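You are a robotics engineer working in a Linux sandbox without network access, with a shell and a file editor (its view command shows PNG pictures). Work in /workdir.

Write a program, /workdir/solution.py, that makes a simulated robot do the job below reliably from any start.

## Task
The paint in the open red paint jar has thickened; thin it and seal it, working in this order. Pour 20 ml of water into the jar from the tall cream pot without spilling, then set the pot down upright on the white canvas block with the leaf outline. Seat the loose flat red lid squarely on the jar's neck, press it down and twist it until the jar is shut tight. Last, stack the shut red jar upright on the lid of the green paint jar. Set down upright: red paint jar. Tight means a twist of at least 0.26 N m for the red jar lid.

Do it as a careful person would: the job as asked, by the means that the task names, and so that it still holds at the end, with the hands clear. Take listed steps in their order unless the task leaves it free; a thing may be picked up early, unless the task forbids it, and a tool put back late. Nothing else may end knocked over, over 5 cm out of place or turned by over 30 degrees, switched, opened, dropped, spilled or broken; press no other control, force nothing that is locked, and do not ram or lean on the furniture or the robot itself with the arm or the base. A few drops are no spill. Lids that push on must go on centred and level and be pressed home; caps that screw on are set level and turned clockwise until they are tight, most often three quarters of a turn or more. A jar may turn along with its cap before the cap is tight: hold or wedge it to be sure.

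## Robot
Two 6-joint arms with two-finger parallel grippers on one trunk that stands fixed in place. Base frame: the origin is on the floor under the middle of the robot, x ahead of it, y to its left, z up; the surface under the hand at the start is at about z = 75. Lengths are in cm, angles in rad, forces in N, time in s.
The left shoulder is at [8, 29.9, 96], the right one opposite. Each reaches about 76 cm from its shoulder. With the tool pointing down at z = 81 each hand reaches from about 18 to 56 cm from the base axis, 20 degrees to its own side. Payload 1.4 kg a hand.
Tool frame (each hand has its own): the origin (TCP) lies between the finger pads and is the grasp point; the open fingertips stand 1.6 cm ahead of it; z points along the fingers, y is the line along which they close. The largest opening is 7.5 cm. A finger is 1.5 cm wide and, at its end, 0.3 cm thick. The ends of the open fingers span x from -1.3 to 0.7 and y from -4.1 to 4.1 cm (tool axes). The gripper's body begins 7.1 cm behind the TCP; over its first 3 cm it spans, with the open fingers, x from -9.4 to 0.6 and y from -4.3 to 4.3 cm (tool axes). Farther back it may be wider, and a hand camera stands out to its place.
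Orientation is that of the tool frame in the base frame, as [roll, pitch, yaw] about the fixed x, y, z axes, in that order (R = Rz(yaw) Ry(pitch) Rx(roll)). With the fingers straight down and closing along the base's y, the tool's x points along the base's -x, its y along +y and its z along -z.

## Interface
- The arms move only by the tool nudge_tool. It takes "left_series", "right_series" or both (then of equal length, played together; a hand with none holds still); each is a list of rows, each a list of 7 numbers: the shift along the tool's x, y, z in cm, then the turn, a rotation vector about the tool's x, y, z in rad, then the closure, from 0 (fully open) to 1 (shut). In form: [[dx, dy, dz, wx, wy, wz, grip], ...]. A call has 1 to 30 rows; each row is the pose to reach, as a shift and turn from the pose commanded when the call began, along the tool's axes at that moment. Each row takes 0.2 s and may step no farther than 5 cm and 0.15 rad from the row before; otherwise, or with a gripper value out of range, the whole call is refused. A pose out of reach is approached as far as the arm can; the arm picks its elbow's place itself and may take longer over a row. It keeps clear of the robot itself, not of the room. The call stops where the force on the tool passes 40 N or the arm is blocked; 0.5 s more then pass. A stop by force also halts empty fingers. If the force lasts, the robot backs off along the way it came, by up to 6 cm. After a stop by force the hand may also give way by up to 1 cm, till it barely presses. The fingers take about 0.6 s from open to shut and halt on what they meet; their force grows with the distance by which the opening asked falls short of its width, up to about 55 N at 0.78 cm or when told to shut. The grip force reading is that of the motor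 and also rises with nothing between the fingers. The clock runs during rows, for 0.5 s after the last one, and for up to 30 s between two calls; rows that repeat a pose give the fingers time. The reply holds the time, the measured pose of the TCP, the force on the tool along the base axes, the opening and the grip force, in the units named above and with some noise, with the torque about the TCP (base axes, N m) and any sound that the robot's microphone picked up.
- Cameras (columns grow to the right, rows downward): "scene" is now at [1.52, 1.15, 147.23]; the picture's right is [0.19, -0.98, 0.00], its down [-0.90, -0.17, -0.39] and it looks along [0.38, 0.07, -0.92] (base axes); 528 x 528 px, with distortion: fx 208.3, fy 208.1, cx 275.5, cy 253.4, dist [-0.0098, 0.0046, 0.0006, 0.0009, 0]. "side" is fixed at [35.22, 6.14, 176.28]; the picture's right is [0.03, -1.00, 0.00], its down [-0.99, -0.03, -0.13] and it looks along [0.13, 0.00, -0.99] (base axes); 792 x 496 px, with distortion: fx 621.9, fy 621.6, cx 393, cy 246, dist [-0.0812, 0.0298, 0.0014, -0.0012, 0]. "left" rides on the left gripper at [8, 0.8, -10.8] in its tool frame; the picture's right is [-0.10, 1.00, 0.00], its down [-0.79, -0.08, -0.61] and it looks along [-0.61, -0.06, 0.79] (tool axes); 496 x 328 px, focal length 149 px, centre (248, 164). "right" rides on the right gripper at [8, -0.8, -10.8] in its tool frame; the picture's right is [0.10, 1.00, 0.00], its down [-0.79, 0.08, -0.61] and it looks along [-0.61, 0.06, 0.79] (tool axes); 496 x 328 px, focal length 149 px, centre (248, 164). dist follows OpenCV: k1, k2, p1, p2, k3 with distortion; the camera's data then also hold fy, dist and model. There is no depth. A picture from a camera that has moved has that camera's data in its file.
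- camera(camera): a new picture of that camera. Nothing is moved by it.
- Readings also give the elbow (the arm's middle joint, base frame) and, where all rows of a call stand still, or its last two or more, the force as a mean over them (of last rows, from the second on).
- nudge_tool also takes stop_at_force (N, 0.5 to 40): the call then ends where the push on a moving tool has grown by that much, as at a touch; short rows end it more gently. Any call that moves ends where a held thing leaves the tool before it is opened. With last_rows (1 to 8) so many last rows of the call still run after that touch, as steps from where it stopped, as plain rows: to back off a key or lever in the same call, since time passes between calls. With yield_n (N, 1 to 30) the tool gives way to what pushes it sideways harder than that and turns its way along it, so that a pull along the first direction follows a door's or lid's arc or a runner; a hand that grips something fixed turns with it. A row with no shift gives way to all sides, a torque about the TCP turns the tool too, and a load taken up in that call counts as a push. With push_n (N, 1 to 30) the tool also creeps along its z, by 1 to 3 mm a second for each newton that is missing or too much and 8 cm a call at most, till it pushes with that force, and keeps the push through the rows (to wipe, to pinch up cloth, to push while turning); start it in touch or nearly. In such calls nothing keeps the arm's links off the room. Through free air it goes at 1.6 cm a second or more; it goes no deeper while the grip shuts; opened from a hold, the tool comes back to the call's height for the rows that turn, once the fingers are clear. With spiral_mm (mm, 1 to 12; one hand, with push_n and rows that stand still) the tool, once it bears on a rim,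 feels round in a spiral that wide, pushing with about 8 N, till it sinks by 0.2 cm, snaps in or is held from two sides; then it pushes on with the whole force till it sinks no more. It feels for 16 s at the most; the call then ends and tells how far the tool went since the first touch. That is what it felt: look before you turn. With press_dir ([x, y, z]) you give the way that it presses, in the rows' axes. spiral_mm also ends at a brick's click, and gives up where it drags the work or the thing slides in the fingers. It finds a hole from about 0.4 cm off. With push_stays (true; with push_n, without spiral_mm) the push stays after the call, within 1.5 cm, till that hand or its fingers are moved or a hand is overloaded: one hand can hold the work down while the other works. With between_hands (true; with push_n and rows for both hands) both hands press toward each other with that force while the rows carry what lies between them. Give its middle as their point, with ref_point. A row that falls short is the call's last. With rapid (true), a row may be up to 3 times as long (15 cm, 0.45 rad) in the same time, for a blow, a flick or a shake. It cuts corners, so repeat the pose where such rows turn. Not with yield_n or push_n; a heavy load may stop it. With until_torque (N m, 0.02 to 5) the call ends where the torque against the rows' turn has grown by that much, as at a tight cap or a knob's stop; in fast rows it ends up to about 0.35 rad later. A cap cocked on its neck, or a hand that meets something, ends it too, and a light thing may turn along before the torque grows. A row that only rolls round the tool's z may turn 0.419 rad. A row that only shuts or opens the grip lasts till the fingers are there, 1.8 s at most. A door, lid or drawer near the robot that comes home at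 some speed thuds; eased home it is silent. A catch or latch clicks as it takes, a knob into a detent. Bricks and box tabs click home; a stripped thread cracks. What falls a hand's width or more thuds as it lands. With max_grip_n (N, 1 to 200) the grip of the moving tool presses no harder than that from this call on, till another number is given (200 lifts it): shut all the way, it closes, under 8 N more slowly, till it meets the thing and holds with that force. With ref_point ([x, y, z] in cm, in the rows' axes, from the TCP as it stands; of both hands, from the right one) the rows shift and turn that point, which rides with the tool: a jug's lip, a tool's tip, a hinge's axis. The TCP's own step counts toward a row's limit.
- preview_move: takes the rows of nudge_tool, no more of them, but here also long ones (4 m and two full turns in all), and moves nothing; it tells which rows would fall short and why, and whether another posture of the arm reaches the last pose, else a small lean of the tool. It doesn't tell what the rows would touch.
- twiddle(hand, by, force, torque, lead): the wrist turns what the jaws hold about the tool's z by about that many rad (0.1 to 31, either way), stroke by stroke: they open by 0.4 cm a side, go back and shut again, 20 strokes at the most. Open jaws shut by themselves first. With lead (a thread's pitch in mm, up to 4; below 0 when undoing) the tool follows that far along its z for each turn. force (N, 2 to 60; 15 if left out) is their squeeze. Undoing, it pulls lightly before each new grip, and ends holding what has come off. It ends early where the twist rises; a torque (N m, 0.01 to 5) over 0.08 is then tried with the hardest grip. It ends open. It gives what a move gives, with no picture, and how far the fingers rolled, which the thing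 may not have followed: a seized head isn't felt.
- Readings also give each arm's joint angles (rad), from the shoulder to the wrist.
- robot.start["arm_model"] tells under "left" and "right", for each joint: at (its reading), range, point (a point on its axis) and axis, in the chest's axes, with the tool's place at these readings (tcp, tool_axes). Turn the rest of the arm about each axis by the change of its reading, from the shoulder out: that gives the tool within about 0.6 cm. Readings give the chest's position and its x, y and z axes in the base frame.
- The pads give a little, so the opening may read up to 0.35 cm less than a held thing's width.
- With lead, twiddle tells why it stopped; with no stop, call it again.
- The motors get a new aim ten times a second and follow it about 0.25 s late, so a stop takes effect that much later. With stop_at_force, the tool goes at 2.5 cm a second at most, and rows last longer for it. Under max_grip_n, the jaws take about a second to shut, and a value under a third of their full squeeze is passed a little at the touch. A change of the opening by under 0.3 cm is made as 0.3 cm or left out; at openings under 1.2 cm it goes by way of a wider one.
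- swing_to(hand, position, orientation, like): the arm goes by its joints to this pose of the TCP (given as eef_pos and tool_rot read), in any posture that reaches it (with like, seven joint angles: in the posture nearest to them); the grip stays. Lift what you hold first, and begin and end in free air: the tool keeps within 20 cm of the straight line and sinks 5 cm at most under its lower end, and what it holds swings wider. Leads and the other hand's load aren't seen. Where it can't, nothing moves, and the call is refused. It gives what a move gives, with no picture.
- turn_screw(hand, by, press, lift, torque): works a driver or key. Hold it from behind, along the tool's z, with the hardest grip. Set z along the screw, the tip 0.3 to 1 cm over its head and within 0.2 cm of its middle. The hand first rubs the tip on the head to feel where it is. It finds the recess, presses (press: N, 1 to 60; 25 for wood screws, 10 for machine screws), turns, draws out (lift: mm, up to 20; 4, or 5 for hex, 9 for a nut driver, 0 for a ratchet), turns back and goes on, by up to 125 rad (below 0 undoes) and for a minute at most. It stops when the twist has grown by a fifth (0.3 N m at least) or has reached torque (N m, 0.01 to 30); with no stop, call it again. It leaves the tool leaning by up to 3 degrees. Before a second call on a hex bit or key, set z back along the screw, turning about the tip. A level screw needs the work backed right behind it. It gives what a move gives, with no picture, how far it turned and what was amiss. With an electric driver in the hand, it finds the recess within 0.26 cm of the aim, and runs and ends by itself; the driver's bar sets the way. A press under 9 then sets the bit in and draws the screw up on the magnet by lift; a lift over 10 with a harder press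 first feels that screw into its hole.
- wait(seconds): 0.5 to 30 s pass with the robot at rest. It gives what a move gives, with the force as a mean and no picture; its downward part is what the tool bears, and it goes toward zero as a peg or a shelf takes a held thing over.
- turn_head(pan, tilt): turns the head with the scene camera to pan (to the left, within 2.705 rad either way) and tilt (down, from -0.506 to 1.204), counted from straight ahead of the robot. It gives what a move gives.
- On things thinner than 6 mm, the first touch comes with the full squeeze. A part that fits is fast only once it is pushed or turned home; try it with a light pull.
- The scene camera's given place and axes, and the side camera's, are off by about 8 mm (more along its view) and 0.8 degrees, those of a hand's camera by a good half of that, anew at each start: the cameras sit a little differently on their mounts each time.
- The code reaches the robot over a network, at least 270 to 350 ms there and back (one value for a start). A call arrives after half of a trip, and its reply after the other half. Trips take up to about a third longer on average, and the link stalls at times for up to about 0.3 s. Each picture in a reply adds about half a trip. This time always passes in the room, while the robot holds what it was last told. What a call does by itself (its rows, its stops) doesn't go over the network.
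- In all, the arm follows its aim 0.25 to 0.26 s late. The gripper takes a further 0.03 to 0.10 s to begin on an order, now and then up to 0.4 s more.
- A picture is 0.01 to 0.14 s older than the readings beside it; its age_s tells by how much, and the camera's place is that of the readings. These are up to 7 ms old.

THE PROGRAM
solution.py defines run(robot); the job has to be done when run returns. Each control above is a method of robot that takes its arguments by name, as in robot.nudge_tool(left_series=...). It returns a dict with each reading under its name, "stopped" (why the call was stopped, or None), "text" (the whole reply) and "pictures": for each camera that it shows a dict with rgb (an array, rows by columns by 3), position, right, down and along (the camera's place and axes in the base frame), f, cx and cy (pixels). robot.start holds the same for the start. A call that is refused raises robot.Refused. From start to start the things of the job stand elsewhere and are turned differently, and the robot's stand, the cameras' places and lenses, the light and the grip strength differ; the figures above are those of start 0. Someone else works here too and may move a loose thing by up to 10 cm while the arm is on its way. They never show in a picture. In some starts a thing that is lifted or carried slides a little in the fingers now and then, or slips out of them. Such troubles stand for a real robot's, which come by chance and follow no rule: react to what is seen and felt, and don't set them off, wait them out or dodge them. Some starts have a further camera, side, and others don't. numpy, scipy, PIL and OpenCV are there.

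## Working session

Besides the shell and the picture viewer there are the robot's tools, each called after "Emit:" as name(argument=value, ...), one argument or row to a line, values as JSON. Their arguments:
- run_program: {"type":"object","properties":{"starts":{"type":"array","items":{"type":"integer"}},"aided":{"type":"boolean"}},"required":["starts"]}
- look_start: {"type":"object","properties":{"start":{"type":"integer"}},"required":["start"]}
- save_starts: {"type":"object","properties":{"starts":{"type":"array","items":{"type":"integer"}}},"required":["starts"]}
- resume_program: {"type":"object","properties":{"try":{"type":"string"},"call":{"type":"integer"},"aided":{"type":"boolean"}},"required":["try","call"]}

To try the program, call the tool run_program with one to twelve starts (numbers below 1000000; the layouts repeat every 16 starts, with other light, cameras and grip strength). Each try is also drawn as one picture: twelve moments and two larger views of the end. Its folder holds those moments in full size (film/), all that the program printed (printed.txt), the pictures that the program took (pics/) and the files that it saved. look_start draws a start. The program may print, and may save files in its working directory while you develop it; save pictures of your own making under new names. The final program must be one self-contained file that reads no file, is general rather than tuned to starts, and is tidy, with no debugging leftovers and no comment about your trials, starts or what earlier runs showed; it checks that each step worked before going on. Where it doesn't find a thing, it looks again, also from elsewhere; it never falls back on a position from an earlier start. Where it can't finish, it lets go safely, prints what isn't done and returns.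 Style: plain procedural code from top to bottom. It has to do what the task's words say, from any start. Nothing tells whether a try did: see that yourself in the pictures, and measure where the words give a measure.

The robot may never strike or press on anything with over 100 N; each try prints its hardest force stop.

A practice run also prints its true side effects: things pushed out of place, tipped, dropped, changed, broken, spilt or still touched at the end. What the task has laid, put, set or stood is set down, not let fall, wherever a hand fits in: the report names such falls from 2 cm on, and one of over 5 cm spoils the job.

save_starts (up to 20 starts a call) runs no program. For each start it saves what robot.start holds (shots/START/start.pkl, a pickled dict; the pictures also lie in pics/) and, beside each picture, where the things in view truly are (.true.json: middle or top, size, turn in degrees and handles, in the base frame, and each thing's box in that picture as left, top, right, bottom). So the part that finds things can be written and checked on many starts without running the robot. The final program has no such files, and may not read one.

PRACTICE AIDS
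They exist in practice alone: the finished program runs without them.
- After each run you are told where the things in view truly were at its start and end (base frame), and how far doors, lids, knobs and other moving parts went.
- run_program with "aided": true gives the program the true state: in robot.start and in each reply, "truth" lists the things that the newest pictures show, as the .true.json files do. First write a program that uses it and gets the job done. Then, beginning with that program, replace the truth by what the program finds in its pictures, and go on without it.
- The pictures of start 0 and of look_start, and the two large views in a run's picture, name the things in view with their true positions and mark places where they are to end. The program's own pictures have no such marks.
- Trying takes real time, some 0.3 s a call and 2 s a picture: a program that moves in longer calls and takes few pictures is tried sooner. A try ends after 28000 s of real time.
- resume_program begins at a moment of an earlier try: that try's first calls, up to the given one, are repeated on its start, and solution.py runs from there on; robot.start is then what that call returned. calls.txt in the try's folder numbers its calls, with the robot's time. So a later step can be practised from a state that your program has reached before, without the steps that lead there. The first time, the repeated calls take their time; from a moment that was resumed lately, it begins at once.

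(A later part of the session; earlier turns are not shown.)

```bash
cd /workdir/dev && cat p4_plan.py p7_pour.py p8_gauge.py
```

```text
# ---------------------------------------------------------------- keeping clear

CHART_CORNER, CHART_END, CELL = np.array([0.0, -80.0]), np.array([100.0, 80.0]), 1 / 3
CLUTTER_HEIGHT, ARM_MARGIN = 14.0, 1.0


def solid(foot, height, radius=0.0, half=(0.0, 0.0), yaw=0.0):
    """An upright box with rounded corners; without `half` sizes, a cylinder."""
    return SimpleNamespace(foot=np.array(foot, float), height=height, radius=radius, half=half, yaw=yaw)


def trunk():
    """The robot's beam, mast and shoulders, with the margin that its controller keeps."""
    margin = world.body_margin
    return [solid((4, 0, 81 - margin), 9.5 + 2 * margin, 2 + margin, half=(10, 42)), solid((0, 0, 0), 160, 6 + margin),
            solid((6, 30, 83), 18, 6.5 + margin), solid((6, -30, 83), 18, 6.5 + margin)]


def gap_to(body, points):
    """Signed distance of points from a solid."""
    local = (points - body.foot) @ about(2, body.yaw)
    aside = length(np.maximum(abs(local[..., :2]) - body.half, 0)) - body.radius
    over = abs(local[..., 2] - body.height / 2) - body.height / 2
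    return np.hypot(np.maximum(aside, 0), np.maximum(over, 0)) + np.minimum(np.maximum(aside, over), 0)


def hand_balls(arm, opening):
    """Balls [x, y, z, radius] in the tool frame that cover the fingers, the gripper's body and its camera."""
    balls = []
    for z, back, radius in ((1.3, -0.6, 0.3), (0, -1.1, 0.4), (-1.5, -2.4, 0.6), (-3, -3.9, 0.8),
                            (-4.5, -5.4, 1.1), (-6.2, -7.8, 1.4)):
        balls += [(x, side * (opening / 2 + radius), z, radius)
                  for x in np.linspace(0.65 - radius, back, 2 + int(-back / 2)) for side in (1, -1)]
    balls += [(x, y, -8.6, 1.7) for x in (-8, -5.6, -3.2, -0.8) for y in (-3, 0, 3)]
    balls += [(-4.4, 0, z, 3.1) for z in (-11.5, -14.5, -17.5)] + [(x, 0, -12.3, 0.8) for x in (0, 2, 4, 6)]
    return np.array(balls + [(8.6, -0.8 * arm.sign, -12.1, 1.7)])


def load_balls(load):
    """Small balls [x, y, z, radius] in the tool frame along the wall of a round thing that is held."""
    thing = load.thing
    wall = np.array([(thing.radius - 0.3) * way + z * UP
                     for way in AROUND[::4] for z in np.linspace(0.3, thing.height - 0.3, 2 + int(thing.height / 3))])
    return np.c_[load.foot + wall @ tool_axes(0, load.pitch), np.full(len(wall), 0.3)]


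def make_load(thing, pitch, grip):
    """A thing standing upright in a hand of that pitch, its foot (in the tool frame) `grip` under the TCP."""
    return SimpleNamespace(thing=thing, pitch=pitch, foot=-grip * UP @ tool_axes(0, pitch), width=2 * thing.radius)


def arm_balls(arm, joints, opening, load=None):
    """Balls [x, y, z, radius] that cover the forearm, the hand and what it holds, for one posture or many."""
    elbow, forearm_end, wrist, position, axes = skeleton(arm, joints)
    balls = np.r_[hand_balls(arm, opening), load_balls(load)] if load else hand_balls(arm, opening)
    slope, out = joints[..., 1:4].sum(-1)[..., None], level_way(arm.sign * joints[..., 0])
    motor = wrist + 5.3 * (np.sin(slope) * UP - np.cos(slope) * out)
    links = np.stack([*np.linspace(elbow, forearm_end, 6)[1:], (forearm_end + motor) / 2, motor], -2)
    centres = np.concatenate([links, position[..., None, :] + balls[:, :3] @ np.swapaxes(axes, -1, -2)], -2)
    radii = np.broadcast_to(np.r_[[4.5] * 5, 4, 3.7, balls[:, 3]], centres.shape[:-1])
    return np.concatenate([centres, radii[..., None]], -1)


def mate_of(arm):
    return world.left if arm is world.right else world.right


def mate_balls(arm):
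    """The other arm's balls, with the margin that the robot's controller keeps."""
    mate = mate_of(arm)
    return arm_balls(mate, mate.joints, mate.opening, mate.load) + (0, 0, 0, ARM_MARGIN)


def held(thing):
    """The arm that holds a thing, or None."""
    return next((arm for arm in world.arms if arm.load and arm.load.thing is thing), None)


def solids(*but):
    """The trunk and the things that stand about, except for those named."""
    return trunk() + [thing for thing in THINGS if thing.foot is not None and not held(thing) and thing not in but]


def map_value(chart, points):
    """Values of a chart of the table at points."""
    cells = np.moveaxis((points[..., :2] - CHART_CORNER) / CELL, -1, 0)
    return ndimage.map_coordinates(chart, cells, order=1, mode="nearest")


def clearance(balls, bodies, others=None):
    """The least gap (up to 4 cm) of each set of balls to the table, the clutter, the solids and other balls."""
    centres, radii = balls[..., :3], balls[..., 3]
    gaps = centres[..., 2] - TABLE + np.where(radii < 0.5, 2.0, 0.0)
    gaps = np.minimum(gaps, np.maximum(map_value(world.clutter, centres), centres[..., 2] - TABLE - CLUTTER_HEIGHT))
    for body in bodies:
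        gaps = np.minimum(gaps, gap_to(body, centres))
    if others is not None:
        others = others.reshape(-1, 4)
        apart = cdist(centres.reshape(-1, 3), others[:, :3]) - others[:, 3]
        gaps = np.minimum(gaps, apart.min(1).reshape(gaps.shape))
    return np.minimum((gaps - radii).min(-1), 4.0)


def merits(arm, sequences, bodies, opening, load=None, others=None):
    """A score up to 2 for each sequence of poses: negative where it is out of reach or too close to something."""
    joints, room = joints_for(arm, sequences)
    room = room.min(-1)
    scores = np.full(room.shape, -9.0)
    reached = room > 0.04
    if reached.any():
        gaps = clearance(arm_balls(arm, joints[reached], opening, load), bodies, others).min(-1)
        scores[reached] = np.where(gaps > 0.7, np.minimum(gaps, 3) / 3 + np.minimum(room[reached], 0.3) / 0.3, -9)
    return scores


def candidate_ways(arm, here, goal):
    """Waypoints to try between two poses: the direct way, higher ways and detours, then scattered poses."""
    rises, detours = choices((0, 1.5, 3, 5, 7, 10, 14, 18), (0, -5, 5, -10, 10, -15, 15))
    aside = np.r_[level_way(heading_of(goal - here) + np.pi / 2), 0, 0]
    for n in np.argsort(rises * (4 if arm.load else 1) + 0.8 * abs(detours), kind="stable"):
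        z = min(here[2], goal[2]) + rises[n]
        ends = [moved(here, up=max(z - here[2], 0)), moved(goal, up=max(z - goal[2], 0))]
        direct = route(arm, ends)
        vias = [direct[int(part * len(direct))] + detours[n] * aside for part in (0.3, 0.7) if detours[n]]
        yield [ends[0], *vias, ends[1]]
    direct, random = route(arm, [here, goal]), np.random.default_rng(0)
    for spread in np.linspace(0.3, 1.5, 300):
        offset = spread * random.normal(size=5) * (8, 8, 5, 0.6, 0 if arm.load else 0.3)
        yield [moved(direct[random.integers(len(direct))] + offset, up=max(-2 * offset[2], 0))]


def find_way(arm, goal, others):
    """Waypoints of a way to a pose that is clear of things and of other balls, or None."""
    here, bodies, best, least = pose_of(arm), solids(), None, 1.2
    for vias in candidate_ways(arm, here, goal):
        poses = route(arm, [here, *vias, goal])
        path, room = joints_for(arm, poses)
        if room[1:].min() > min(0, room[0]) - 0.01 and not (arm.load and over_edge(poses)):
            gaps = clearance(arm_balls(arm, path, arm.opening, arm.load), bodies, others)
            steps = 0.4 * np.arange(len(gaps))
            wanted = np.minimum(np.minimum(gaps[0] + steps, gaps[-1] + steps[::-1]) - 0.5, 1.6 if arm.load else 2.0)
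            if (wanted - gaps).max() < least:
                best, least = [*vias, goal], (wanted - gaps).max()
            if least <= 0:
                break
    return best


def travel(arm, goal, speed=14.0):
    """Go to a pose by a clear way; with a load, rather round things than over them."""
    way = find_way(arm, goal, mate_balls(arm))
    if not way:
        raise Trouble(f"the {arm.name} hand has no clear way to {np.round(goal[:3], 1)}")
    glide(arm, *way, speed=speed)


def over_edge(poses):
    """Whether a way comes closer to the table's edge than its ends lie."""
    margins = map_value(world.table, poses)
    return margins.min() < min(margins[0], margins[-1], 5) - 1


def parking_pose(arm):
    return np.array([22, -44 * arm.sign, 98, -0.7 * arm.sign, 1.25])


def park(arm):
    if miss_of(arm, parking_pose(arm)) > 2:
        travel(arm, parking_pose(arm), speed=18)




# ---------------------------------------------------------------- pouring

TILTS = np.array([0.0, 0.3, 0.6, 0.9, 1.1, 1.3, 1.47])
MOUTH = 2.1                                 # the outer radius of the jar's rim


def pouring_poses(load, foot, heading, swing, tilt, gap=0.0):
    """Poses that tip the pot over the jar at `foot`, till its wall is `gap` off the near rim and its lip mid-mouth."""
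    tilt = np.asarray(tilt, float)
    heading = heading - swing * np.interp(tilt, (0, 0.9), (1, 0))
    gap, overhang = gap + np.interp(tilt, (0, 1.1), (1.4, 0)), np.interp(tilt, (0, 1.1), (5.7, 2.15))
    ahead = overhang * np.sin(tilt) - gap * np.cos(tilt) - MOUTH
    up = overhang * np.cos(tilt) + gap * np.sin(tilt) + JAR.height
    lip = foot + ahead[..., None] * level_way(heading) + up[..., None] * UP
    in_hand = load.foot + np.array([POT.radius, 0, POT.height]) @ tool_axes(0, load.pitch)
    return poses_at(lip - tool_axes(heading, load.pitch + tilt) @ in_hand, heading, load.pitch + tilt)


def watching_pose(arm, foot, side, others):
    """A pose from which the camera looks level at the jar from that side, clear of the other arm's balls, or None."""
    distance, height, askew, pitch = choices((15, 18, 21, 24), (4.0, 5.5), (-0.75, -0.55, 0.55, 0.75), (0.5, 0.65, 0.8))
    eyes = foot + distance[:, None] * level_way(side) + height[:, None] * UP
    poses = poses_at(eyes - tool_axes(side + np.pi + askew, pitch) @ arm.mount[0], side + np.pi + askew, pitch)
    scores = merits(arm, poses[:, None], solids(JAR) + [solid(foot, JAR.height, JAR.radius + 1)], 0.0, others=others)
    lines = np.linspace(foot + 2 * UP + 2.5 * AROUND[::12, None], eyes, 12)
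    clear = np.min([gap_to(body, lines) for body in solids(JAR, POT)], (0, 1, 2)) > 0.3
    usable = clear & (scores > 1.2) & (poses[:, 2] > TABLE + 3.3)
    scores = usable * (scores + 4 - distance * np.cos(askew) / 6 - height / 10)
    return poses[scores.argmax()] if scores.max() > 0 else None


def pouring_plan(pourer, load, foot, bare):
    """How to pour into the jar at `foot` while the other hand watches, from near heading `bare` if given; or None."""
    headings, swings = choices(HEADINGS, (-0.8, -0.4, 0.0, 0.4, 0.8))
    poses = pouring_poses(load, foot, headings[:, None], swings[:, None], TILTS)
    scores = merits(pourer, poses, solids(JAR, POT), load.width, load) - 0.1 * abs(swings)
    for n in np.argsort(-scores)[:min(4, (scores > 1.0).sum())]:
        others = arm_balls(pourer, joints_for(pourer, poses[n])[0], load.width, load) + (0, 0, 0, ARM_MARGIN)
        sides = headings[n] + np.array([0.7, -0.7, 0.95, -0.95, 0.5, -0.5])
        if bare is not None:
            askew = abs(wrapped(sides - bare))
            sides = sides[np.argsort(askew)][:(askew < 0.55).sum()]
        for side in sides:
            watching = watching_pose(mate_of(pourer), foot, side, others)
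            if watching is not None:
                return SimpleNamespace(pourer=pourer, load=load, foot=foot, heading=headings[n], swing=swings[n],
                                       side=side, watching=watching)
    return None


def work_spots(capper):
    """Bare spots for the jar, those first that suit both the hand that will cap it and the other one."""
    spots = bare_spots(JAR)
    misfit = (abs(length(spots[:, :2] - capper.base[:2]) - 41)
              + abs(length(spots[:, :2] - mate_of(capper).base[:2]) - 47))
    return spots[np.argsort(misfit)[:80]]


def canvas_places():
    """Places on the canvas for the pot, the middle first."""
    along, across = choices((0, -1.5, 1.5, -3, 3), (0, -1.3, 1.3))
    return CANVAS.foot + np.c_[along, across, np.full(len(along), CANVAS.height)] @ about(2, CANVAS.yaw).T


def plan_pouring():
    """Choose the hand and grip for the pot and the place and turn for the jar, as it stands if that will do."""
    options, spots = [], work_spots(nearest_arms(LID.foot)[0])
    for arm in world.arms:
        for pitch in POT.pitches[:3]:
            load = make_load(POT, pitch, POT.grip)
            taking, leaving = handholds(arm, load, [POT.foot])[0], handholds(arm, load, canvas_places(), leaving=True)
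            score = taking.max() + max(leaving.max(), 0) - pitch - length(CANVAS.foot - arm.base) / 100
            if taking.max() > 0.8:
                options += [(score + bonus, arm, load, HEADINGS[taking.argmax()], feet, bare)
                            for bonus, feet, bare in ((1.0, [JAR.foot], JAR.yaw), (0.0, spots, None))]
    for _, arm, load, taking, feet, bare in sorted(options, key=lambda option: -option[0]):
        for foot in feet:
            plan = pouring_plan(arm, load, foot, bare)
            if plan:
                plan.taking, plan.ready = taking, bare is not None
                return plan
    raise Trouble("no way to pour from the pot into the jar")


# ---------------------------------------------------------------- watching the jar fill

HEIGHTS = np.arange(1.1, 3.4, 0.02)
WANTED, ENOUGH = 20.0, 18.5                 # the last step of the tilt brings up to a few ml
FLOW = 500.0                                # the most that leaves the pot for each rad of further tilt
BORE = 24.0                                 # the jar's inner cross-section, in square cm


def jar_shift(view):
    """How far, across the view and up, a level picture shows the jar's red ring and paint from where they should be."""
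    across = level_way(heading_of(view.position - JAR.foot) + np.pi / 2)
    aside, up = choices(np.arange(-4, 4, 0.06), np.arange(-0.7, 0.7, 0.02))
    feet = JAR.foot + aside[:, None] * across + up[:, None] * UP
    ends = np.array([-2.85, 2.85, -2.25, 2.25])[:, None] * across
    points = np.r_[ends * 1.08 + 1.2 * UP, np.r_[ends, 2.45 * AROUND[::2]] + 4.7 * UP]
    over, red, under = [sample(tints(view.rgb)[0], project(view, feet[:, None] + points + rise * UP))
                        for rise in (0.45, 0, -0.45)]
    ridges = red - np.maximum(over, under)
    outer_and_inner = np.c_[red[:, :4], np.maximum(ridges[:, 4:8], 0)]
    scores = ridges[:, 8:].mean(1) + outer_and_inner @ np.tile((-0.2, -0.2, 0.2, 0.2), 2)
    n = scores.argmax()
    print(f"ring {aside[n]:.2f} {up[n]:.2f} {ridges[n, 8:].mean():.2f} {scores[n]:.2f}")  #DEV
    if abs(aside[n]) > 1.1 or ridges[n, 8:].mean() < 0.08:
        raise Trouble("the red jar isn't where it was")
    return feet[n] - JAR.foot


def watch(arm, shift):
    """A picture by the watching hand, placed so that it shows the jar where the pouring hand found it."""
    view = look(arm.name)
    view.position = view.position - shift
    return view


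def liquid_level(view):
    """The height at which the liquid meets the dark back of the label, seen through the jar's bare side."""
    ways = level_way(heading_of(JAR.foot - view.position) + np.linspace(-0.75, 0.75, 31))
    wall = JAR.foot + 2.7 * ways + HEIGHTS[:, None, None] * UP
    glow = sample_finely(view.rgb.astype(np.float32), project(view, wall)) @ (2, -1, 0)
    darkest = np.argsort(glow[HEIGHTS > 3].mean(0))[:18]
    steps = -ndimage.gaussian_filter1d(np.median(glow[:, darkest], 1), 3, axis=0, order=1)
    near = steps * (abs(HEIGHTS - HEIGHTS[steps.argmax()]) < 0.2)
    print(f"({steps.max():.1f}/{(steps - near).max():.1f})", end=" ")  #DEV
    return np.average(HEIGHTS, weights=np.maximum(near - 0.4 * near.max(), 0))


def gauge(view):
    """Reckon what has been poured from how far the level has risen."""
    level = liquid_level(view)
    if not world.levels or level < np.mean(world.levels) + 0.05:
        world.levels.append(level)
    world.poured = BORE * (level - np.mean(world.levels))
    print(f"level {level:.2f} poured {world.poured:.1f}")  #DEV


def rest_on_rim(arm, plan):
    """Lower the tilted pot till its wall lies lightly on the jar's rim.  Returns the gap that is then reckoned.

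    Weak flow runs back along the pot's wall; the rim leads it into the jar.
    """
    path, gap = (JAR.foot, plan.heading, plan.swing), 1.0
    settle(arm, pouring_poses(arm.load, *path, 1.1, gap), tries=2)
    for tilt in np.linspace(1.11, 1.17, 8):
        glide(arm, pouring_poses(arm.load, *path, tilt, max(gap - 0.35, -0.6)), speed=6, slack=True)
        tilt = pose_of(arm)[4] - arm.load.pitch
        off = pose_of(arm) - pouring_poses(arm.load, *path, tilt)
        gap = off[:3] @ (np.sin(tilt) * UP - np.cos(tilt) * level_way(plan.heading))
        print(f"gap {gap:.2f}", end=" ")  #DEV
    return gap


def pour(plan):
    """Tip the held pot step by step till the level in the jar has risen by 20 ml."""
    arm, watcher = plan.pourer, mate_of(plan.pourer)
    path = (JAR.foot, plan.heading, plan.swing)
    travel(arm, pouring_poses(arm.load, *path, 0, gap=1.2), CARRYING_SPEED)
    set_jaws(watcher, 0)
    travel(watcher, plan.watching)
    pause(1.0)
    shift = jar_shift(look(watcher.name))
    check_hold(arm)
    try:
        glide(arm, *pouring_poses(arm.load, *path, TILTS[1:5], gap=1.2), speed=10)
        pause()
        gauge(watch(watcher, shift))
        poses = pouring_poses(arm.load, *path, np.arange(1.18, 1.85, 0.005), rest_on_rim(arm, plan) - 0.05)
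        joints, room = joints_for(arm, poses)
        free = (room > 0) & (clearance(arm_balls(arm, joints, arm.opening), solids(JAR), mate_balls(arm)) > -0.5)
        aims, n = aims_for(arm, joints[np.logical_and.accumulate(free)], slack=True), 0
        while world.poured < ENOUGH:
            n += int(np.clip((WANTED - world.poured) / (0.005 * FLOW), 1, 4))
            if n >= len(aims):
                raise Trouble("no more water comes from the pot")
            follow(arm, aims[n:n + 1])
            pause(2.5)
            print(f"tilt {1.18 + 0.005 * n:.3f} is {pose_of(arm)[4] - arm.load.pitch:.3f}", end=" ")  #DEV
            gauge(watch(watcher, shift))
            if world.poured > WANTED - 5:
                pause(4.0)                  # let the trickle end and the liquid come to rest
                gauge(watch(watcher, shift))
    finally:
        if arm.load:
            tilts = TILTS[TILTS < pose_of(arm)[4] - arm.load.pitch - 0.05][::-1]
            glide(arm, *pouring_poses(arm.load, *path, np.r_[tilts, 0], gap=1.2), speed=12)
    print(f"poured {world.poured:.0f} ml")
    park(watcher)
```

```bash
cd /workdir/dev && cat p5_hand.py p9_run.py; cat x0.py; cat ../runs/079_start629/debug.txt | cut -c1-220
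```

```text
# ---------------------------------------------------------------- taking things and setting them down

APPROACH, CARRYING_HEIGHT, CARRYING_SPEED = 7.5, 1.3, 7.0


def lookout(arm, thing, near):
    """A pose close to `near` from which the hand's camera looks down on a thing with nothing in between."""
    top, load, spread = thing.foot + thing.height * UP, arm.load, np.hypot(*thing.half)
    heading, back, rise, pitch = choices(np.r_[HEADINGS, near[3]], (-6, -3, 0, 4, 8), (4, 6, 8) if load else (6, 8),
                                         [load.pitch] if load else (0.8, 1.0, 1.3, np.pi / 2))
    places = top + (rise[:, None] + spread) * UP - back[:, None] * level_way(heading)
    poses = placing_pose(load, places, heading) if load else poses_at(places, heading, pitch)
    axes = tool_axes(heading, pitch)
    eyes = poses[:, :3] + axes @ arm.mount[0]
    flatness = np.maximum(0.8 - np.arctan2(eyes[:, 2] - top[2], length(eyes[:, :2] - top[:2])), 0)
    costs = (2 * abs(wrapped(heading - near[3])) + abs(pitch - near[4]) + 0.2 * length(eyes - top)
             + (3 if load else 4 + 20 * flatness) * flatness)
    lowest = thing.foot + UP if thing is JAR and not load else top
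    nearest = lowest + (thing.radius + spread) * level_way(heading_of(eyes - top))
    middle, edge = [((point - eyes)[:, None] @ axes @ arm.mount[1])[:, 0] for point in (top, nearest)]
    usable = np.flatnonzero((middle[:, 1] < -(0.1 + 0.02 * spread) * middle[:, 2]) & (edge[:, 1] > -1.03 * edge[:, 2]))
    for n in usable[np.argsort(costs[usable])]:
        lines = np.linspace(top + outline(thing.radius, thing.half, thing.yaw)[0][::4], eyes[n], 20)[1:]
        screens = solids(thing) + ([solid(places[n], load.thing.height, load.thing.radius)] if load else [])
        hidden = np.min([gap_to(body, lines) for body in screens], (0, 1)) < 0.2
        if (hidden.mean() < (0.4 if thing is CANVAS else 0.1)
                and merits(arm, poses[n, None, None], solids(), arm.opening, load, mate_balls(arm))[0] > 0.8):
            return poses[n]
    raise Trouble(f"the {arm.name} hand can't get a look at the {thing.name}")


def sight(arm, thing, near=None):
    """Look closely at a thing and correct its place.  Returns the view."""
    if not mate_of(arm).load:
        park(mate_of(arm))
    near = np.r_[thing.foot, heading_of(thing.foot - arm.base), 1.0] if near is None else near
    thing.doubts.append((thing.foot, 0.85))
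    travel(arm, lookout(arm, thing, near), CARRYING_SPEED if arm.load else 14)
    pause()
    view = look(arm.name)
    steps = np.arange(-2, 3) if thing in (CANVAS, POT) else np.zeros(1)
    yaws, rises = thing.yaw + 0.05 * steps * (thing is CANVAS), 0.35 * steps * (thing is POT)
    fits = [(*locate(view, thing, thing.foot + rise * UP, 3.2, yaw), yaw) for yaw, rise in zip(yaws, rises)]
    foot, score, yaw = max(fits, key=lambda fit: fit[1])
    print(f"sight {thing.name} {foot} moved {foot - thing.foot} score {score:.2f}")  #DEV
    if score < (0.2 if thing.rims is RING else 0.33):
        raise Trouble(f"the {thing.name} isn't where it was")
    thing.doubts = [(place, trust) for place, trust in thing.doubts if not trust]
    thing.foot, thing.yaw = at_height(foot, thing.foot[2]), yaw
    return view


def check_still_there(arm, thing):
    """Make sure at the last moment that the hand's camera sees no bare wood where a thing should be."""
    view = look(arm.name)
    rim, outward = outline(thing.radius, thing.half, thing.yaw)
    places = thing.foot + min(thing.height, 1.6) * UP + np.linspace(0, rim - 1.3 * outward, 5)[1:]
    seen = colours_of(view.rgb)
    share = sample(np.float32(seen.wood & (seen.bluer < 0.09)), project(view, places)).mean()
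    print(f"wood on {thing.name} {share:.2f}")  #DEV
    if share > 0.12:
        raise Trouble(f"the {thing.name} isn't where it was")


def nearest_arms(place):
    return sorted(world.arms, key=lambda arm: length(place - arm.base))


def drawn_back(poses, share=1.0, slant=np.pi / 2):
    """Poses on the way by which the fingers come to a thing or leave it, along them but no steeper than `slant`."""
    way = tool_axes(poses[..., 3], np.minimum(poses[..., 4], slant))[..., 2]
    return poses_at(poses[..., :3] - share * APPROACH * way, poses[..., 3], poses[..., 4])


def placing_pose(load, foot, heading):
    """The pose in which a load stands upright at `foot`."""
    return poses_at(foot - tool_axes(heading, load.pitch) @ load.foot, heading, load.pitch)


def carried_foot(arm):
    position, axes = forward(arm, arm.joints)
    return position + axes @ arm.load.foot


def handholds(arm, load, feet, leaving=False):
    """Merits, by place and heading, of taking up a load that stands at one of `feet`, or of leaving it there."""
    thing, poses = load.thing, placing_pose(load, np.array(feet)[:, None], HEADINGS)
    way = [drawn_back(poses, share, np.pi / 2 if leaving else thing.slant) for share in (0, 0.5, 1)]
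    free = merits(arm, np.stack(way, 2), solids(thing), thing.opening)
    laden = merits(arm, moved(poses, up=2)[:, :, None], solids(thing), load.width, load)
    awkward = 0.1 * abs(wrapped(HEADINGS - heading_of(poses[..., :3] - arm.base)))
    return np.minimum(free, laden) + 0.2 - awkward


def pot_drop(arm):
    """How much lower than reckoned the hand's camera sees the held pot end: at the first strong edge down its wall."""
    view, drops, foot = look(arm.name), np.arange(-1.6, 3.5, 0.04), carried_foot(arm)
    ways = level_way(heading_of(view.position - foot) + np.linspace(-0.6, 0.6, 25))
    wall = foot + POT.radius * ways - drops[:, None, None] * UP
    blue = sample_finely(np.log(view.rgb[..., 2:] + np.float32(20)), project(view, wall))[..., 0]
    steps = abs(np.median(ndimage.gaussian_filter1d(blue, 3, axis=0, order=1), 1))
    first = drops[steps > np.clip(0.3 * steps.max(), 0.012, 0.02)].min(initial=drops[-1])
    print(f"pot drop {drops[np.argmax(steps * (abs(drops - first) < 0.5))]:.2f} score {100 * steps.max():.2f}")  #DEV
    return drops[np.argmax(steps * (abs(drops - first) < 0.5))]


def check_hold(arm):
    """Make sure that the pot sits between the fingers as it did when it was gripped."""
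    slide = pot_drop(arm) - arm.load.drop
    if slide > 0.4:
        arm.load.foot = arm.load.foot - slide * UP @ forward(arm, arm.joints)[1]
        raise Trouble(f"the pot has slid by {slide:.1f} cm between the fingers")


def pick_up(arm, load, heading):
    """Take a thing in the planned way and lift it a little."""
    thing = load.thing
    set_jaws(arm, thing.opening)
    sight(arm, thing, placing_pose(load, thing.foot, heading))
    grasp = placing_pose(load, thing.foot, heading)
    travel(arm, drawn_back(grasp, 1, thing.slant))
    if thing is not JAR:
        check_still_there(arm, thing)
    glide(arm, drawn_back(grasp, 0.6, thing.slant), speed=6)
    settle(arm, drawn_back(grasp, 0.6, thing.slant))
    glide(arm, grasp, speed=4)
    if settle(arm, grasp) > 0.8:
        raise Trouble(f"the {arm.name} hand didn't get to the {thing.name}")
    if not grip(arm, load.width):
        raise Trouble(f"the {arm.name} hand missed the {thing.name}")
    position, axes = forward(arm, arm.joints)
    load.foot, load.pitch = (thing.foot - position) @ axes * (1, 0, 1), pose_of(arm)[4]
    arm.load, arm.weight = load, thing.weight
    load.drop = pot_drop(arm) if thing is POT else 0.0
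    glide(arm, moved(pose_of(arm), up=CARRYING_HEIGHT), speed=3)
    if thing is POT:
        check_hold(arm)


def lands_at(arm, pose):
    """Lower the load to a pose and press lightly.  Returns whether something bears it there."""
    glide(arm, moved(pose, up=0.2), speed=2)
    settle(arm, moved(pose, up=0.2), within=0.25, tries=2)
    bear(arm, -3)
    print(f"set down {arm.load.thing.name}: {pose_of(arm) - pose}")  #DEV
    landed = pose_of(arm)[2] > pose[2] - 0.7
    bear(arm, 0 if landed else arm.load.thing.weight)
    return landed


def set_down(arm, foot, heading):
    """Stand what the hand holds at `foot`, let go and draw back."""
    thing, pose = arm.load.thing, placing_pose(arm.load, foot, heading)
    raised = foot[2] > TABLE + 1
    over = moved(pose, up=CARRYING_HEIGHT + 1.3 * raised)
    travel(arm, over, CARRYING_SPEED)
    settle(arm, over)
    if thing is POT and raised:
        check_still_there(arm, CANVAS)
    if not any(lands_at(arm, moved(pose, up=-0.8 * n)) for n in range(1 if raised else 5)):
        glide(arm, over, speed=4)
        raise Trouble(f"nothing took the weight of the {thing.name}")
    arm.load, thing.foot = None, foot
    set_jaws(arm, thing.opening)
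    glide(arm, *[drawn_back(pose_of(arm), share) for share in (0.5, 1)], speed=5)


def bare_spots(thing, gap=3.0):
    """Places on the table within reach where a thing can stand with that gap all round."""
    spots = plane_grid((10, -60), (70, 60), 2, TABLE).reshape(-1, 3)
    gaps = np.min([map_value(world.bare, spots), *(gap_to(body, spots + 0.5 * UP) for body in solids(thing))], 0)
    return spots[gaps > thing.radius + gap]


def best_move(thing, start, feet, yaw=None):
    """The best way to carry a thing from `start`, or from the hand that has it, to one of `feet`, or None.

    The first of `feet` is preferred, and with `yaw` a way that leaves the thing turned so.
    """
    holder, best = held(thing) if start is None else None, None
    for arm in [holder] if holder else world.arms:
        for load in [arm.load] if holder else [make_load(thing, pitch, thing.grip) for pitch in thing.pitches]:
            taking = np.full(len(HEADINGS), 2.0) if holder else handholds(arm, load, [start])[0]
            if taking.max() < 0:
                continue
            leaving = handholds(arm, load, feet, leaving=True) - 0.12 * length(feet - feet[0])[:, None]
            scores = taking[:, None, None] + leaving + 2
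            if yaw is not None:
                askew = abs(wrapped(thing.yaw + HEADINGS - HEADINGS[:, None] - yaw))
                scores = scores - np.maximum(askew - 0.2, 0)[:, None]
            scores[(taking < 0)[:, None, None] | (leaving < -5)] = -9
            i, n, j = np.unravel_index(scores.argmax(), scores.shape)
            if scores.max() > (best.score if best else -9):
                best = SimpleNamespace(score=scores.max(), arm=arm, load=load,
                                       taking=HEADINGS[i], foot=feet[n], leaving=HEADINGS[j])
    return best


def take_for(thing, feet, yaw=None):
    """Get a thing into a hand that can stand it at one of `feet`, if need be via a bare spot.  Returns the move."""
    start = None if held(thing) else thing.foot
    move = best_move(thing, start, np.array(feet), yaw)
    if not move:
        here, spots = pose_of(held(thing))[:3] if held(thing) else thing.foot, bare_spots(thing)
        for spot in spots[np.argsort(length(spots - at_height(here, TABLE)) + 0.5 * length(spots - feet[0]))[:120:2]]:
            if best_move(thing, start, spot[None]) and best_move(thing, spot, np.array(feet)):
                bring(thing, [spot])
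                move = best_move(thing, thing.foot, np.array(feet), yaw)
                break
    if not move:
        raise Trouble(f"no hand can bring the {thing.name} to {np.round(feet[0], 1)}")
    if not held(thing):
        pick_up(move.arm, move.load, move.taking)
    return move


def bring(thing, feet, yaw=None):
    """Stand a thing at one of `feet`.  Returns the arm that did it."""
    move = take_for(thing, feet, yaw)
    set_down(move.arm, move.foot, move.leaving)
    return move.arm


# ---------------------------------------------------------------- the job

def wake_up():
    """Clear the view, then find out from pictures of the table where the hands and cameras truly are."""
    for arm in world.arms:
        if pose_of(arm)[2] < 95:
            sweep_to(arm, pose_of(arm) + (-3, 0, 7, 0, 0))
        sweep_to(arm, parking_pose(arm))
    views = []
    for _ in range(2):
        views += hand_views()
        if calibrate(views):
            return align_head(overview(), views)
    raise Trouble("the pictures of the table don't agree")


def check_canvas():
    """Make sure from close by that the canvas found is the one with the leaf."""
    if not may_show_leaf(sight(nearest_arms(CANVAS.foot)[0], CANVAS), CANVAS):
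        CANVAS.doubts.append((CANVAS.foot, 0.0))
        raise Trouble("that canvas shows no leaf")


def find_bare_side(arm):
    """Look at the jar from two sides for the heading of the middle of its side that has no label."""
    fits, bearing = 0, heading_of(JAR.foot - arm.base)
    for aside in (-0.8, 0.8):
        view = sight(arm, JAR, poses_at(JAR.foot, bearing + aside, 1.0))
        fits = fits + bare_side_fits(view, JAR.foot)
    JAR.yaw = heading_of(np.exp(4 * (fits - fits.max())) @ AROUND)


def ready_jar():
    """Stand the jar where it can be filled, its bare side towards the watching hand.  Returns the plan for pouring."""
    arm = nearest_arms(JAR.foot)[0]
    for _ in range(4):
        find_bare_side(arm)
        plan = plan_pouring()
        print(f"plan {plan.pourer.name} p{plan.load.pitch} {plan.foot} {plan.ready} h {plan.heading:.2f} sw {plan.swing} side {plan.side:.2f} bare {JAR.yaw:.2f}")  #DEV
        if plan.ready:
            return plan
        arm = bring(JAR, [plan.foot], plan.side)
    raise Trouble("the jar can't be stood ready for pouring")


def thin_paint():
    if world.poured < WANTED - 2.5:
        check_canvas()
        plan = ready_jar()
        sight(plan.pourer, JAR)
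        pick_up(plan.pourer, plan.load, plan.taking)
        pour(plan)
    if abs(world.poured - WANTED) > 2.5:
        print(f"the level shows {world.poured:.0f} ml instead of {WANTED:.0f} ml")


def pot_is_away():
    """Whether the pot stands wholly on the canvas."""
    inside = abs((POT.foot - CANVAS.foot) @ about(2, CANVAS.yaw))[:2] < np.subtract(CANVAS.half, POT.radius - 0.5)
    return inside.all() and not held(POT)


def put_pot_away():
    arm = nearest_arms(POT.foot)[0] if pot_is_away() else bring(POT, canvas_places())
    sight(arm, POT)
    print(f"pot on canvas at {(POT.foot - CANVAS.foot) @ about(2, CANVAS.yaw)}")  #DEV
    if not pot_is_away():
        raise Trouble("the pot doesn't stand wholly on the canvas")


def shut_jar():
    arm = take_lid()
    if not world.capped:
        seat_lid(arm)
        screw_on(arm)
    tighten(arm)


def stack_jar():
    move = take_for(JAR, [GREEN.foot + GREEN.height * UP])
    sight(move.arm, GREEN, placing_pose(move.arm.load, move.foot, move.leaving))
    set_down(move.arm, GREEN.foot + GREEN.height * UP, move.leaving)
    sight(move.arm, JAR)
    print(f"stacked off by {JAR.foot - GREEN.foot}")  #DEV
    if length(JAR.foot[:2] - GREEN.foot[:2]) > 1.5:
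        raise Trouble("the red jar doesn't stand in the middle of the green lid")


def back_off(arm):
    """Take an empty hand away from whatever it is at."""
    arm.weight = 0.0
    if arm.closure > 0 and arm.opening > 1:
        bear(arm, 0)
        set_jaws(arm, FULL_OPENING)
    if pose_of(arm)[2] < 92:
        for back, up in ((8, 0), (5, 0), (2, 4), (0, 6)):
            joints, room = joints_for(arm, moved(pose_of(arm), up, back))
            if room > 0 and clearance(arm_balls(arm, joints, arm.opening), trunk()) > -0.5:
                return glide(arm, moved(pose_of(arm), up, back), speed=5, slack=True)


def put_back(arm):
    """Stand what a hand holds where it came from, or else on the nearest bare spot."""
    thing = arm.load.thing
    spots = bare_spots(thing, gap=2.0)
    bring(thing, [thing.foot, *spots[np.argsort(length(spots - thing.foot))[:15]]])


def make_safe():
    """Put down what is held and clear both hands, the empty ones first."""
    for arm in sorted(world.arms, key=lambda arm: arm.load is not None):
        for action in (put_back, put_back) * bool(arm.load) + (back_off, park):
            try:
                if bool(arm.load) == (action is put_back):
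                    action(arm)
            except (Trouble, world.robot.Refused) as trouble:
                print(trouble)


def run(robot):
    steps = [(thin_paint, "pouring 20 ml of water into the red jar", THINGS),
             (put_pot_away, "standing the pot on the leaf canvas", THINGS),
             (shut_jar, "shutting the red jar tight", [LID, JAR, GREEN]),
             (stack_jar, "stacking the red jar on the green jar", [JAR, GREEN])]
    troubles, calibrated, surveyed = 0, False, False
    world.robot = robot
    world.left, world.right = world.arms = [make_arm(name, robot.start) for name in ("left", "right")]
    while steps and troubles < 8:
        step, _, things = steps[0]
        try:
            if not calibrated:
                wake_up()
                calibrated = True
            if not surveyed:
                survey([thing for thing in things if not (thing is LID and world.capped) and not held(thing)])
                surveyed = True
            step()
            steps.pop(0)
        except (Trouble, robot.Refused) as trouble:
            print(trouble)
            troubles, surveyed = troubles + 1, False
            make_safe()
    make_safe()
    print("not done: " + "; ".join(text for _, text, _ in steps) if steps else "done")

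for _t,_n in zip(THINGS,('red jar lid','red paint jar','brush pot','green paint jar','leaf canvas block')): _t.tname=_n
def foot(n):
    o=world.robot.truth[n]; return at_height(o['centre'],o['foot_top_z'][0])
def tr(*things):
    T=world.robot.truth
    if T: print('   ',*[f"{t.name} {T[t.tname]['centre']} y{T[t.tname]['yaw']:.0f} t{T[t.tname]['tilt']} "+str({k:v for k,v in T[t.tname].items() if k not in('size','box','name','centre','yaw','tilt','foot_top_z')} or '') for t in things if t.tname in T])
def st(a,tag=''):
    p,R=forward(a,a.joints); print(tag,a.name[0],pose_of(a),'roll %.3f'%R[2,1],'F',a.force,'T',a.torque,'w',a.opening)
def dump(plan):
    """practice only: empty the pot onto the table, so that the spill report tells what was left"""
    R=plan.pourer; park(mate_of(R))
    for f in sorted(bare_spots(JAR,2),key=lambda f:length(f-at_height(pose_of(R),75))):
        if length(f-JAR.foot)<9: continue
        H,S=choices(HEADINGS,(-.8,0,.8)); T=np.r_[TILTS,1.7]
        m=merits(R,pouring_poses(R.load,f,H[:,None],S[:,None],T),solids(POT),7,R.load)
        if m.max()>0:
            P=pouring_poses(R.load,f,H[m.argmax()],S[m.argmax()],T); travel(R,P[0]); glide(R,*P[1:],speed=14); pause(4); return
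#46 calibration: 91 pairs of pictures agree within 0.51 px
#53 sight red jar [46.61 13.67 75.  ] moved [0.28 0.34 0.  ] score 0.44
#56 sight red jar [46.47 13.53 75.  ] moved [-0.14 -0.14  0.  ] score 0.49
#56 plan right p0.55 [38  4 75] False h 2.27 sw 0.4 side 2.97 bare 0.13
#60 sight red jar [46.49 13.41 75.  ] moved [ 0.02 -0.12  0.  ] score 0.45
#69   [69] STOPPED stopped in row 18 (left hand): the held thing left the tool; the commanded pose is now the measured one
#69   [69] stopped in row 18 (left hand) : the held thing left the tool; the commanded pose is now the measured one
#69 the red jar slipped from the left hand
#78 sight red jar [43.11 13.99 75.  ] moved [0.44 0.66 0.  ] score 0.47
#81 sight red jar [42.95 13.81 75.  ] moved [-0.16 -0.18  0.  ] score 0.46
#81 plan left p0.55 [42.95 13.81 75.  ] True h -1.57 sw 0.0 side -0.87 bare -0.39
#84 sight red jar [43.07 14.11 75.  ] moved [0.12 0.3  0.  ] score 0.50
#88 sight pot [ 43.36 -10.06  75.  ] moved [ 0.2  -0.16  0.  ] score 0.56
#90 wood on pot 0.00
#96 pot drop -0.40 score 4.57
#98 pot drop -0.20 score 6.01
#105 ring 0.32 -0.14 0.41 0.74
#106 pot drop -0.08 score 5.58
#109 (5.5/1.6) #109 level 1.82 poured 0.0
#112 gap 0.71 #113 gap 0.36 #114 gap -0.09 #115 gap -0.37 #116 gap -0.38 #117 gap -0.35 #118 gap -0.38 #119 gap -0.39 #121 tilt 1.200 is 1.200 #122 (5.0/1.7) #122 level 1.78 poured -0.5
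#124 tilt 1.220 is 1.220 #125 (4.5/1.7) #125 level 1.85 poured 1.3
#127 tilt 1.240 is 1.237 #128 (4.0/1.8) #128 level 1.82 poured 0.2
#130 tilt 1.260 is 1.258 #131 (4.4/1.6) #131 level 1.80 poured -0.2
#133 tilt 1.280 is 1.276 #134 (5.1/2.0) #134 level 1.76 poured -0.8
#136 tilt 1.300 is 1.304 #137 (5.0/1.8) #137 level 1.77 poured -0.6
#139 tilt 1.320 is 1.319 #140 (4.9/2.2) #140 level 1.77 poured -0.5
#142 tilt 1.340 is 1.331 #143 (5.4/1.6) #143 level 1.92 poured 3.1
#145 tilt 1.360 is 1.331 #146 (4.8/1.7) #146 level 1.93 poured 3.4
#148 tilt 1.380 is 1.331 #149 (4.7/1.5) #149 level 1.93 poured 3.3
#151 tilt 1.400 is 1.331 #152 (3.9/1.1) #152 level 1.94 poured 3.6
#154 tilt 1.420 is 1.331 #155 (4.7/2.1) #155 level 1.92 poured 3.2
#157 tilt 1.440 is 1.333 #158 (3.7/1.8) #158 level 1.94 poured 3.6
#160 tilt 1.460 is 1.333 #161 (4.4/1.4) #161 level 1.89 poured 2.6
#163 tilt 1.480 is 1.333 #164 (4.3/1.5) #164 level 1.89 poured 2.4
#166 tilt 1.500 is 1.333 #167 (4.6/1.6) #167 level 1.89 poured 2.4
#169 tilt 1.520 is 1.333 #170 (5.2/1.3) #170 level 1.87 poured 2.0
#172 tilt 1.540 is 1.333 #173 (5.4/2.4) #173 level 1.87 poured 2.0
#175 tilt 1.560 is 1.335 #176 (5.1/2.0) #176 level 1.88 poured 2.2
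#178 tilt 1.580 is 1.335 #179 (5.4/1.9) #179 level 1.87 poured 2.0
#180 no more water comes from the pot
#182 the left hand can't reach [ 43.4 -10.1  81.9]
#182 the left hand can't reach [ 43.4 -10.1  81.9]
#182 the left hand can't reach [22. 44. 98.]
#182 the left hand can't reach [ 43.4 -10.1  81.9]
#182 the left hand can't reach [ 43.4 -10.1  81.9]
#182 the left hand can't reach [22. 44. 98.]
#182 the left hand can't reach [ 43.4 -10.1  81.9]
#182 the left hand can't reach [ 43.4 -10.1  81.9]
#182 the left hand can't reach [22. 44. 98.]
#182 the left hand can't reach [ 43.4 -10.1  81.9]
#182 the left hand can't reach [ 43.4 -10.1  81.9]
#182 the left hand can't reach [22. 44. 98.]
#182 the left hand can't reach [ 43.4 -10.1  81.9]
#182 the left hand can't reach [ 43.4 -10.1  81.9]
#182 the left hand can't reach [22. 44. 98.]
#182 the left hand can't reach [ 43.4 -10.1  81.9]
#182 the left hand can't reach [ 43.4 -10.1  81.9]
#182 the left hand can't reach [22. 44. 98.]
#182 the left hand can't reach [ 43.4 -10.1  81.9]
#182 the left hand can't reach [ 43.4 -10.1  81.9]
#182 the left hand can't reach [ 43.4 -10.1  81.9]
#182 the left hand can't reach [ 43.4 -10.1  81.9]
#182 not done: pouring 20 ml of water into the red jar; standing the pot on the leaf canvas; shutting the red jar tight; stacking the red jar on the green jar
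#182 cpu 38
```

```bash
cd /workdir/dev && cat lg.py; cat devwrap.py | head -80; sed -n 136,182p ../runs/079_start629/calls.txt | cut -c1-200
```

```text
import sys,pickle,numpy as np
np.set_printoptions(precision=2,suppress=True,linewidth=220)
D=pickle.load(open(f'/workdir/runs/{sys.argv[1]}/log.pkl','rb'))
arms=sys.argv[4].split(',') if len(sys.argv)>4 else ['left','right']
for k in range(int(sys.argv[2]),min(int(sys.argv[3]),len(D['log']))+1):
    e=D['log'][k-1]; r=e['reply']
    if e['name']=='camera' or isinstance(r,tuple): continue
    s=f"{k} {e['name'][:5]} t{r['time_s']:.1f} "
    for key,v in e['kw'].items(): s+=(f"{key[0]}[{len(v)}]{np.array(v[-1])} " if key.endswith('series') else f'{key}={v} ')
    for a in arms: s+=f"| {np.array(r[a+'_eef_pos'])} F{np.array(r[a+'_ft_force'])} T{np.array(r[a+'_ft_torque'])} w{r[a+'_gripper_width']} "
    print(s)


# ================= dev wrapper: record / replay =================
import pickle as _pk, traceback as _tb, os as _os, time as _tm
class _Rec:
    def __init__(s, robot, replay=None):
        s.r=robot; s.log=[]; s.Refused=robot.Refused; s.start=robot.start; s.old=[]
        if replay:
            D=_pk.load(open(f'/workdir/runs/{replay[0]}/log.pkl','rb')); s.start=D['start']; s.old=D['log'][:replay[1]]
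        s.truth={o['name']:o for o in s.start.get('truth',[])}
    def __getattr__(s,name):
        def call(**kw):
            k=len(s.log)
            if k<len(s.old):
                e=s.old[k]
                if e['name']!=name: raise SystemExit(f'replay mismatch at {k+1}: {name} vs {e["name"]}')
                r=e['reply']
            else:
                try: r=getattr(s.r,name)(**kw)
                except s.Refused as x: r=x.args; print('  REFUSED',name,x)
            s.log.append(dict(name=name,kw=kw,reply=r))
            if isinstance(r,tuple): raise s.Refused(*r)
            for o in r.get('truth',[]): s.truth[o['name']]=o
            if k>=len(s.old):
                if r.get('stopped'): print(f'  [{k+1}] STOPPED',r['stopped'])
                for key in r:
                    if key not in _KNOWN and not any(key.endswith(e) for e in _ENDS): print(f'  [{k+1}]',key,':',r[key])
            return r
        return call
_KNOWN={'stopped','stops so far','text','time_s','chest position','chest axes','head pan, tilt','truth','pictures','taken'}
_ENDS=('_eef_pos','_tool_rot','_ft_force','_ft_torque','_gripper_width','_gripper_force','joint angles','_elbow','mean force',"z of")
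_main=globals().get('experiment') or run
def run(robot):
    import builtins
    np.set_printoptions(precision=2,suppress=True,linewidth=200)
    rec=_Rec(robot,globals().get('REPLAY')); t=_tm.process_time()
    _f=open('debug.txt','w')
    def _p(*a,**k):
        if len(rec.log)<len(rec.old): return
        builtins.print(f'#{len(rec.log)}',*a,**k,file=_f,flush=True)
        if not str(a[0]).startswith(('gap','sight','set down','level','pot drop','tilt','touch','lid in','twisted','meeting','turned','stacked','pot on','wood','plan ','ring','(','canvas w','mouth','calib','cpu','early')): builtins.print(f'#{len(rec.log)}',*a,**k)
    globals()['print']=_p
    try: _main(rec)
    finally:
        _pk.dump(dict(start=rec.start,log=rec.log),open('log.pkl','wb')); print('cpu',round(_tm.process_time()-t))
136 283.7 s wait
137 284.0 s camera
138 285.2 s nudge_tool
139 288.5 s wait
140 288.9 s camera
141 290.3 s nudge_tool
142 293.7 s wait
143 294.1 s camera
144 295.2 s nudge_tool
145 298.6 s wait
146 298.9 s camera
147 300.1 s nudge_tool
148 303.5 s wait
149 303.8 s camera
150 304.9 s nudge_tool
151 308.3 s wait
152 308.7 s camera
153 309.9 s nudge_tool
154 313.2 s wait
155 313.5 s camera
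156 314.7 s nudge_tool
157 318.1 s wait
158 318.4 s camera
159 319.6 s nudge_tool
160 322.9 s wait
161 323.3 s camera
162 324.5 s nudge_tool
163 327.8 s wait
164 328.1 s camera
165 329.3 s nudge_tool
166 332.6 s wait
167 333.0 s camera
168 334.1 s nudge_tool
169 337.5 s wait
170 337.9 s camera
171 339.0 s nudge_tool
172 342.3 s wait
173 342.7 s camera
174 343.8 s nudge_tool
175 347.1 s wait
176 347.5 s camera
177 349.0 s nudge_tool
178 352.4 s wait
179 352.7 s camera
180 357.7 s nudge_tool
181 360.7 s nudge_tool
182 366.4 s nudge_tool
```

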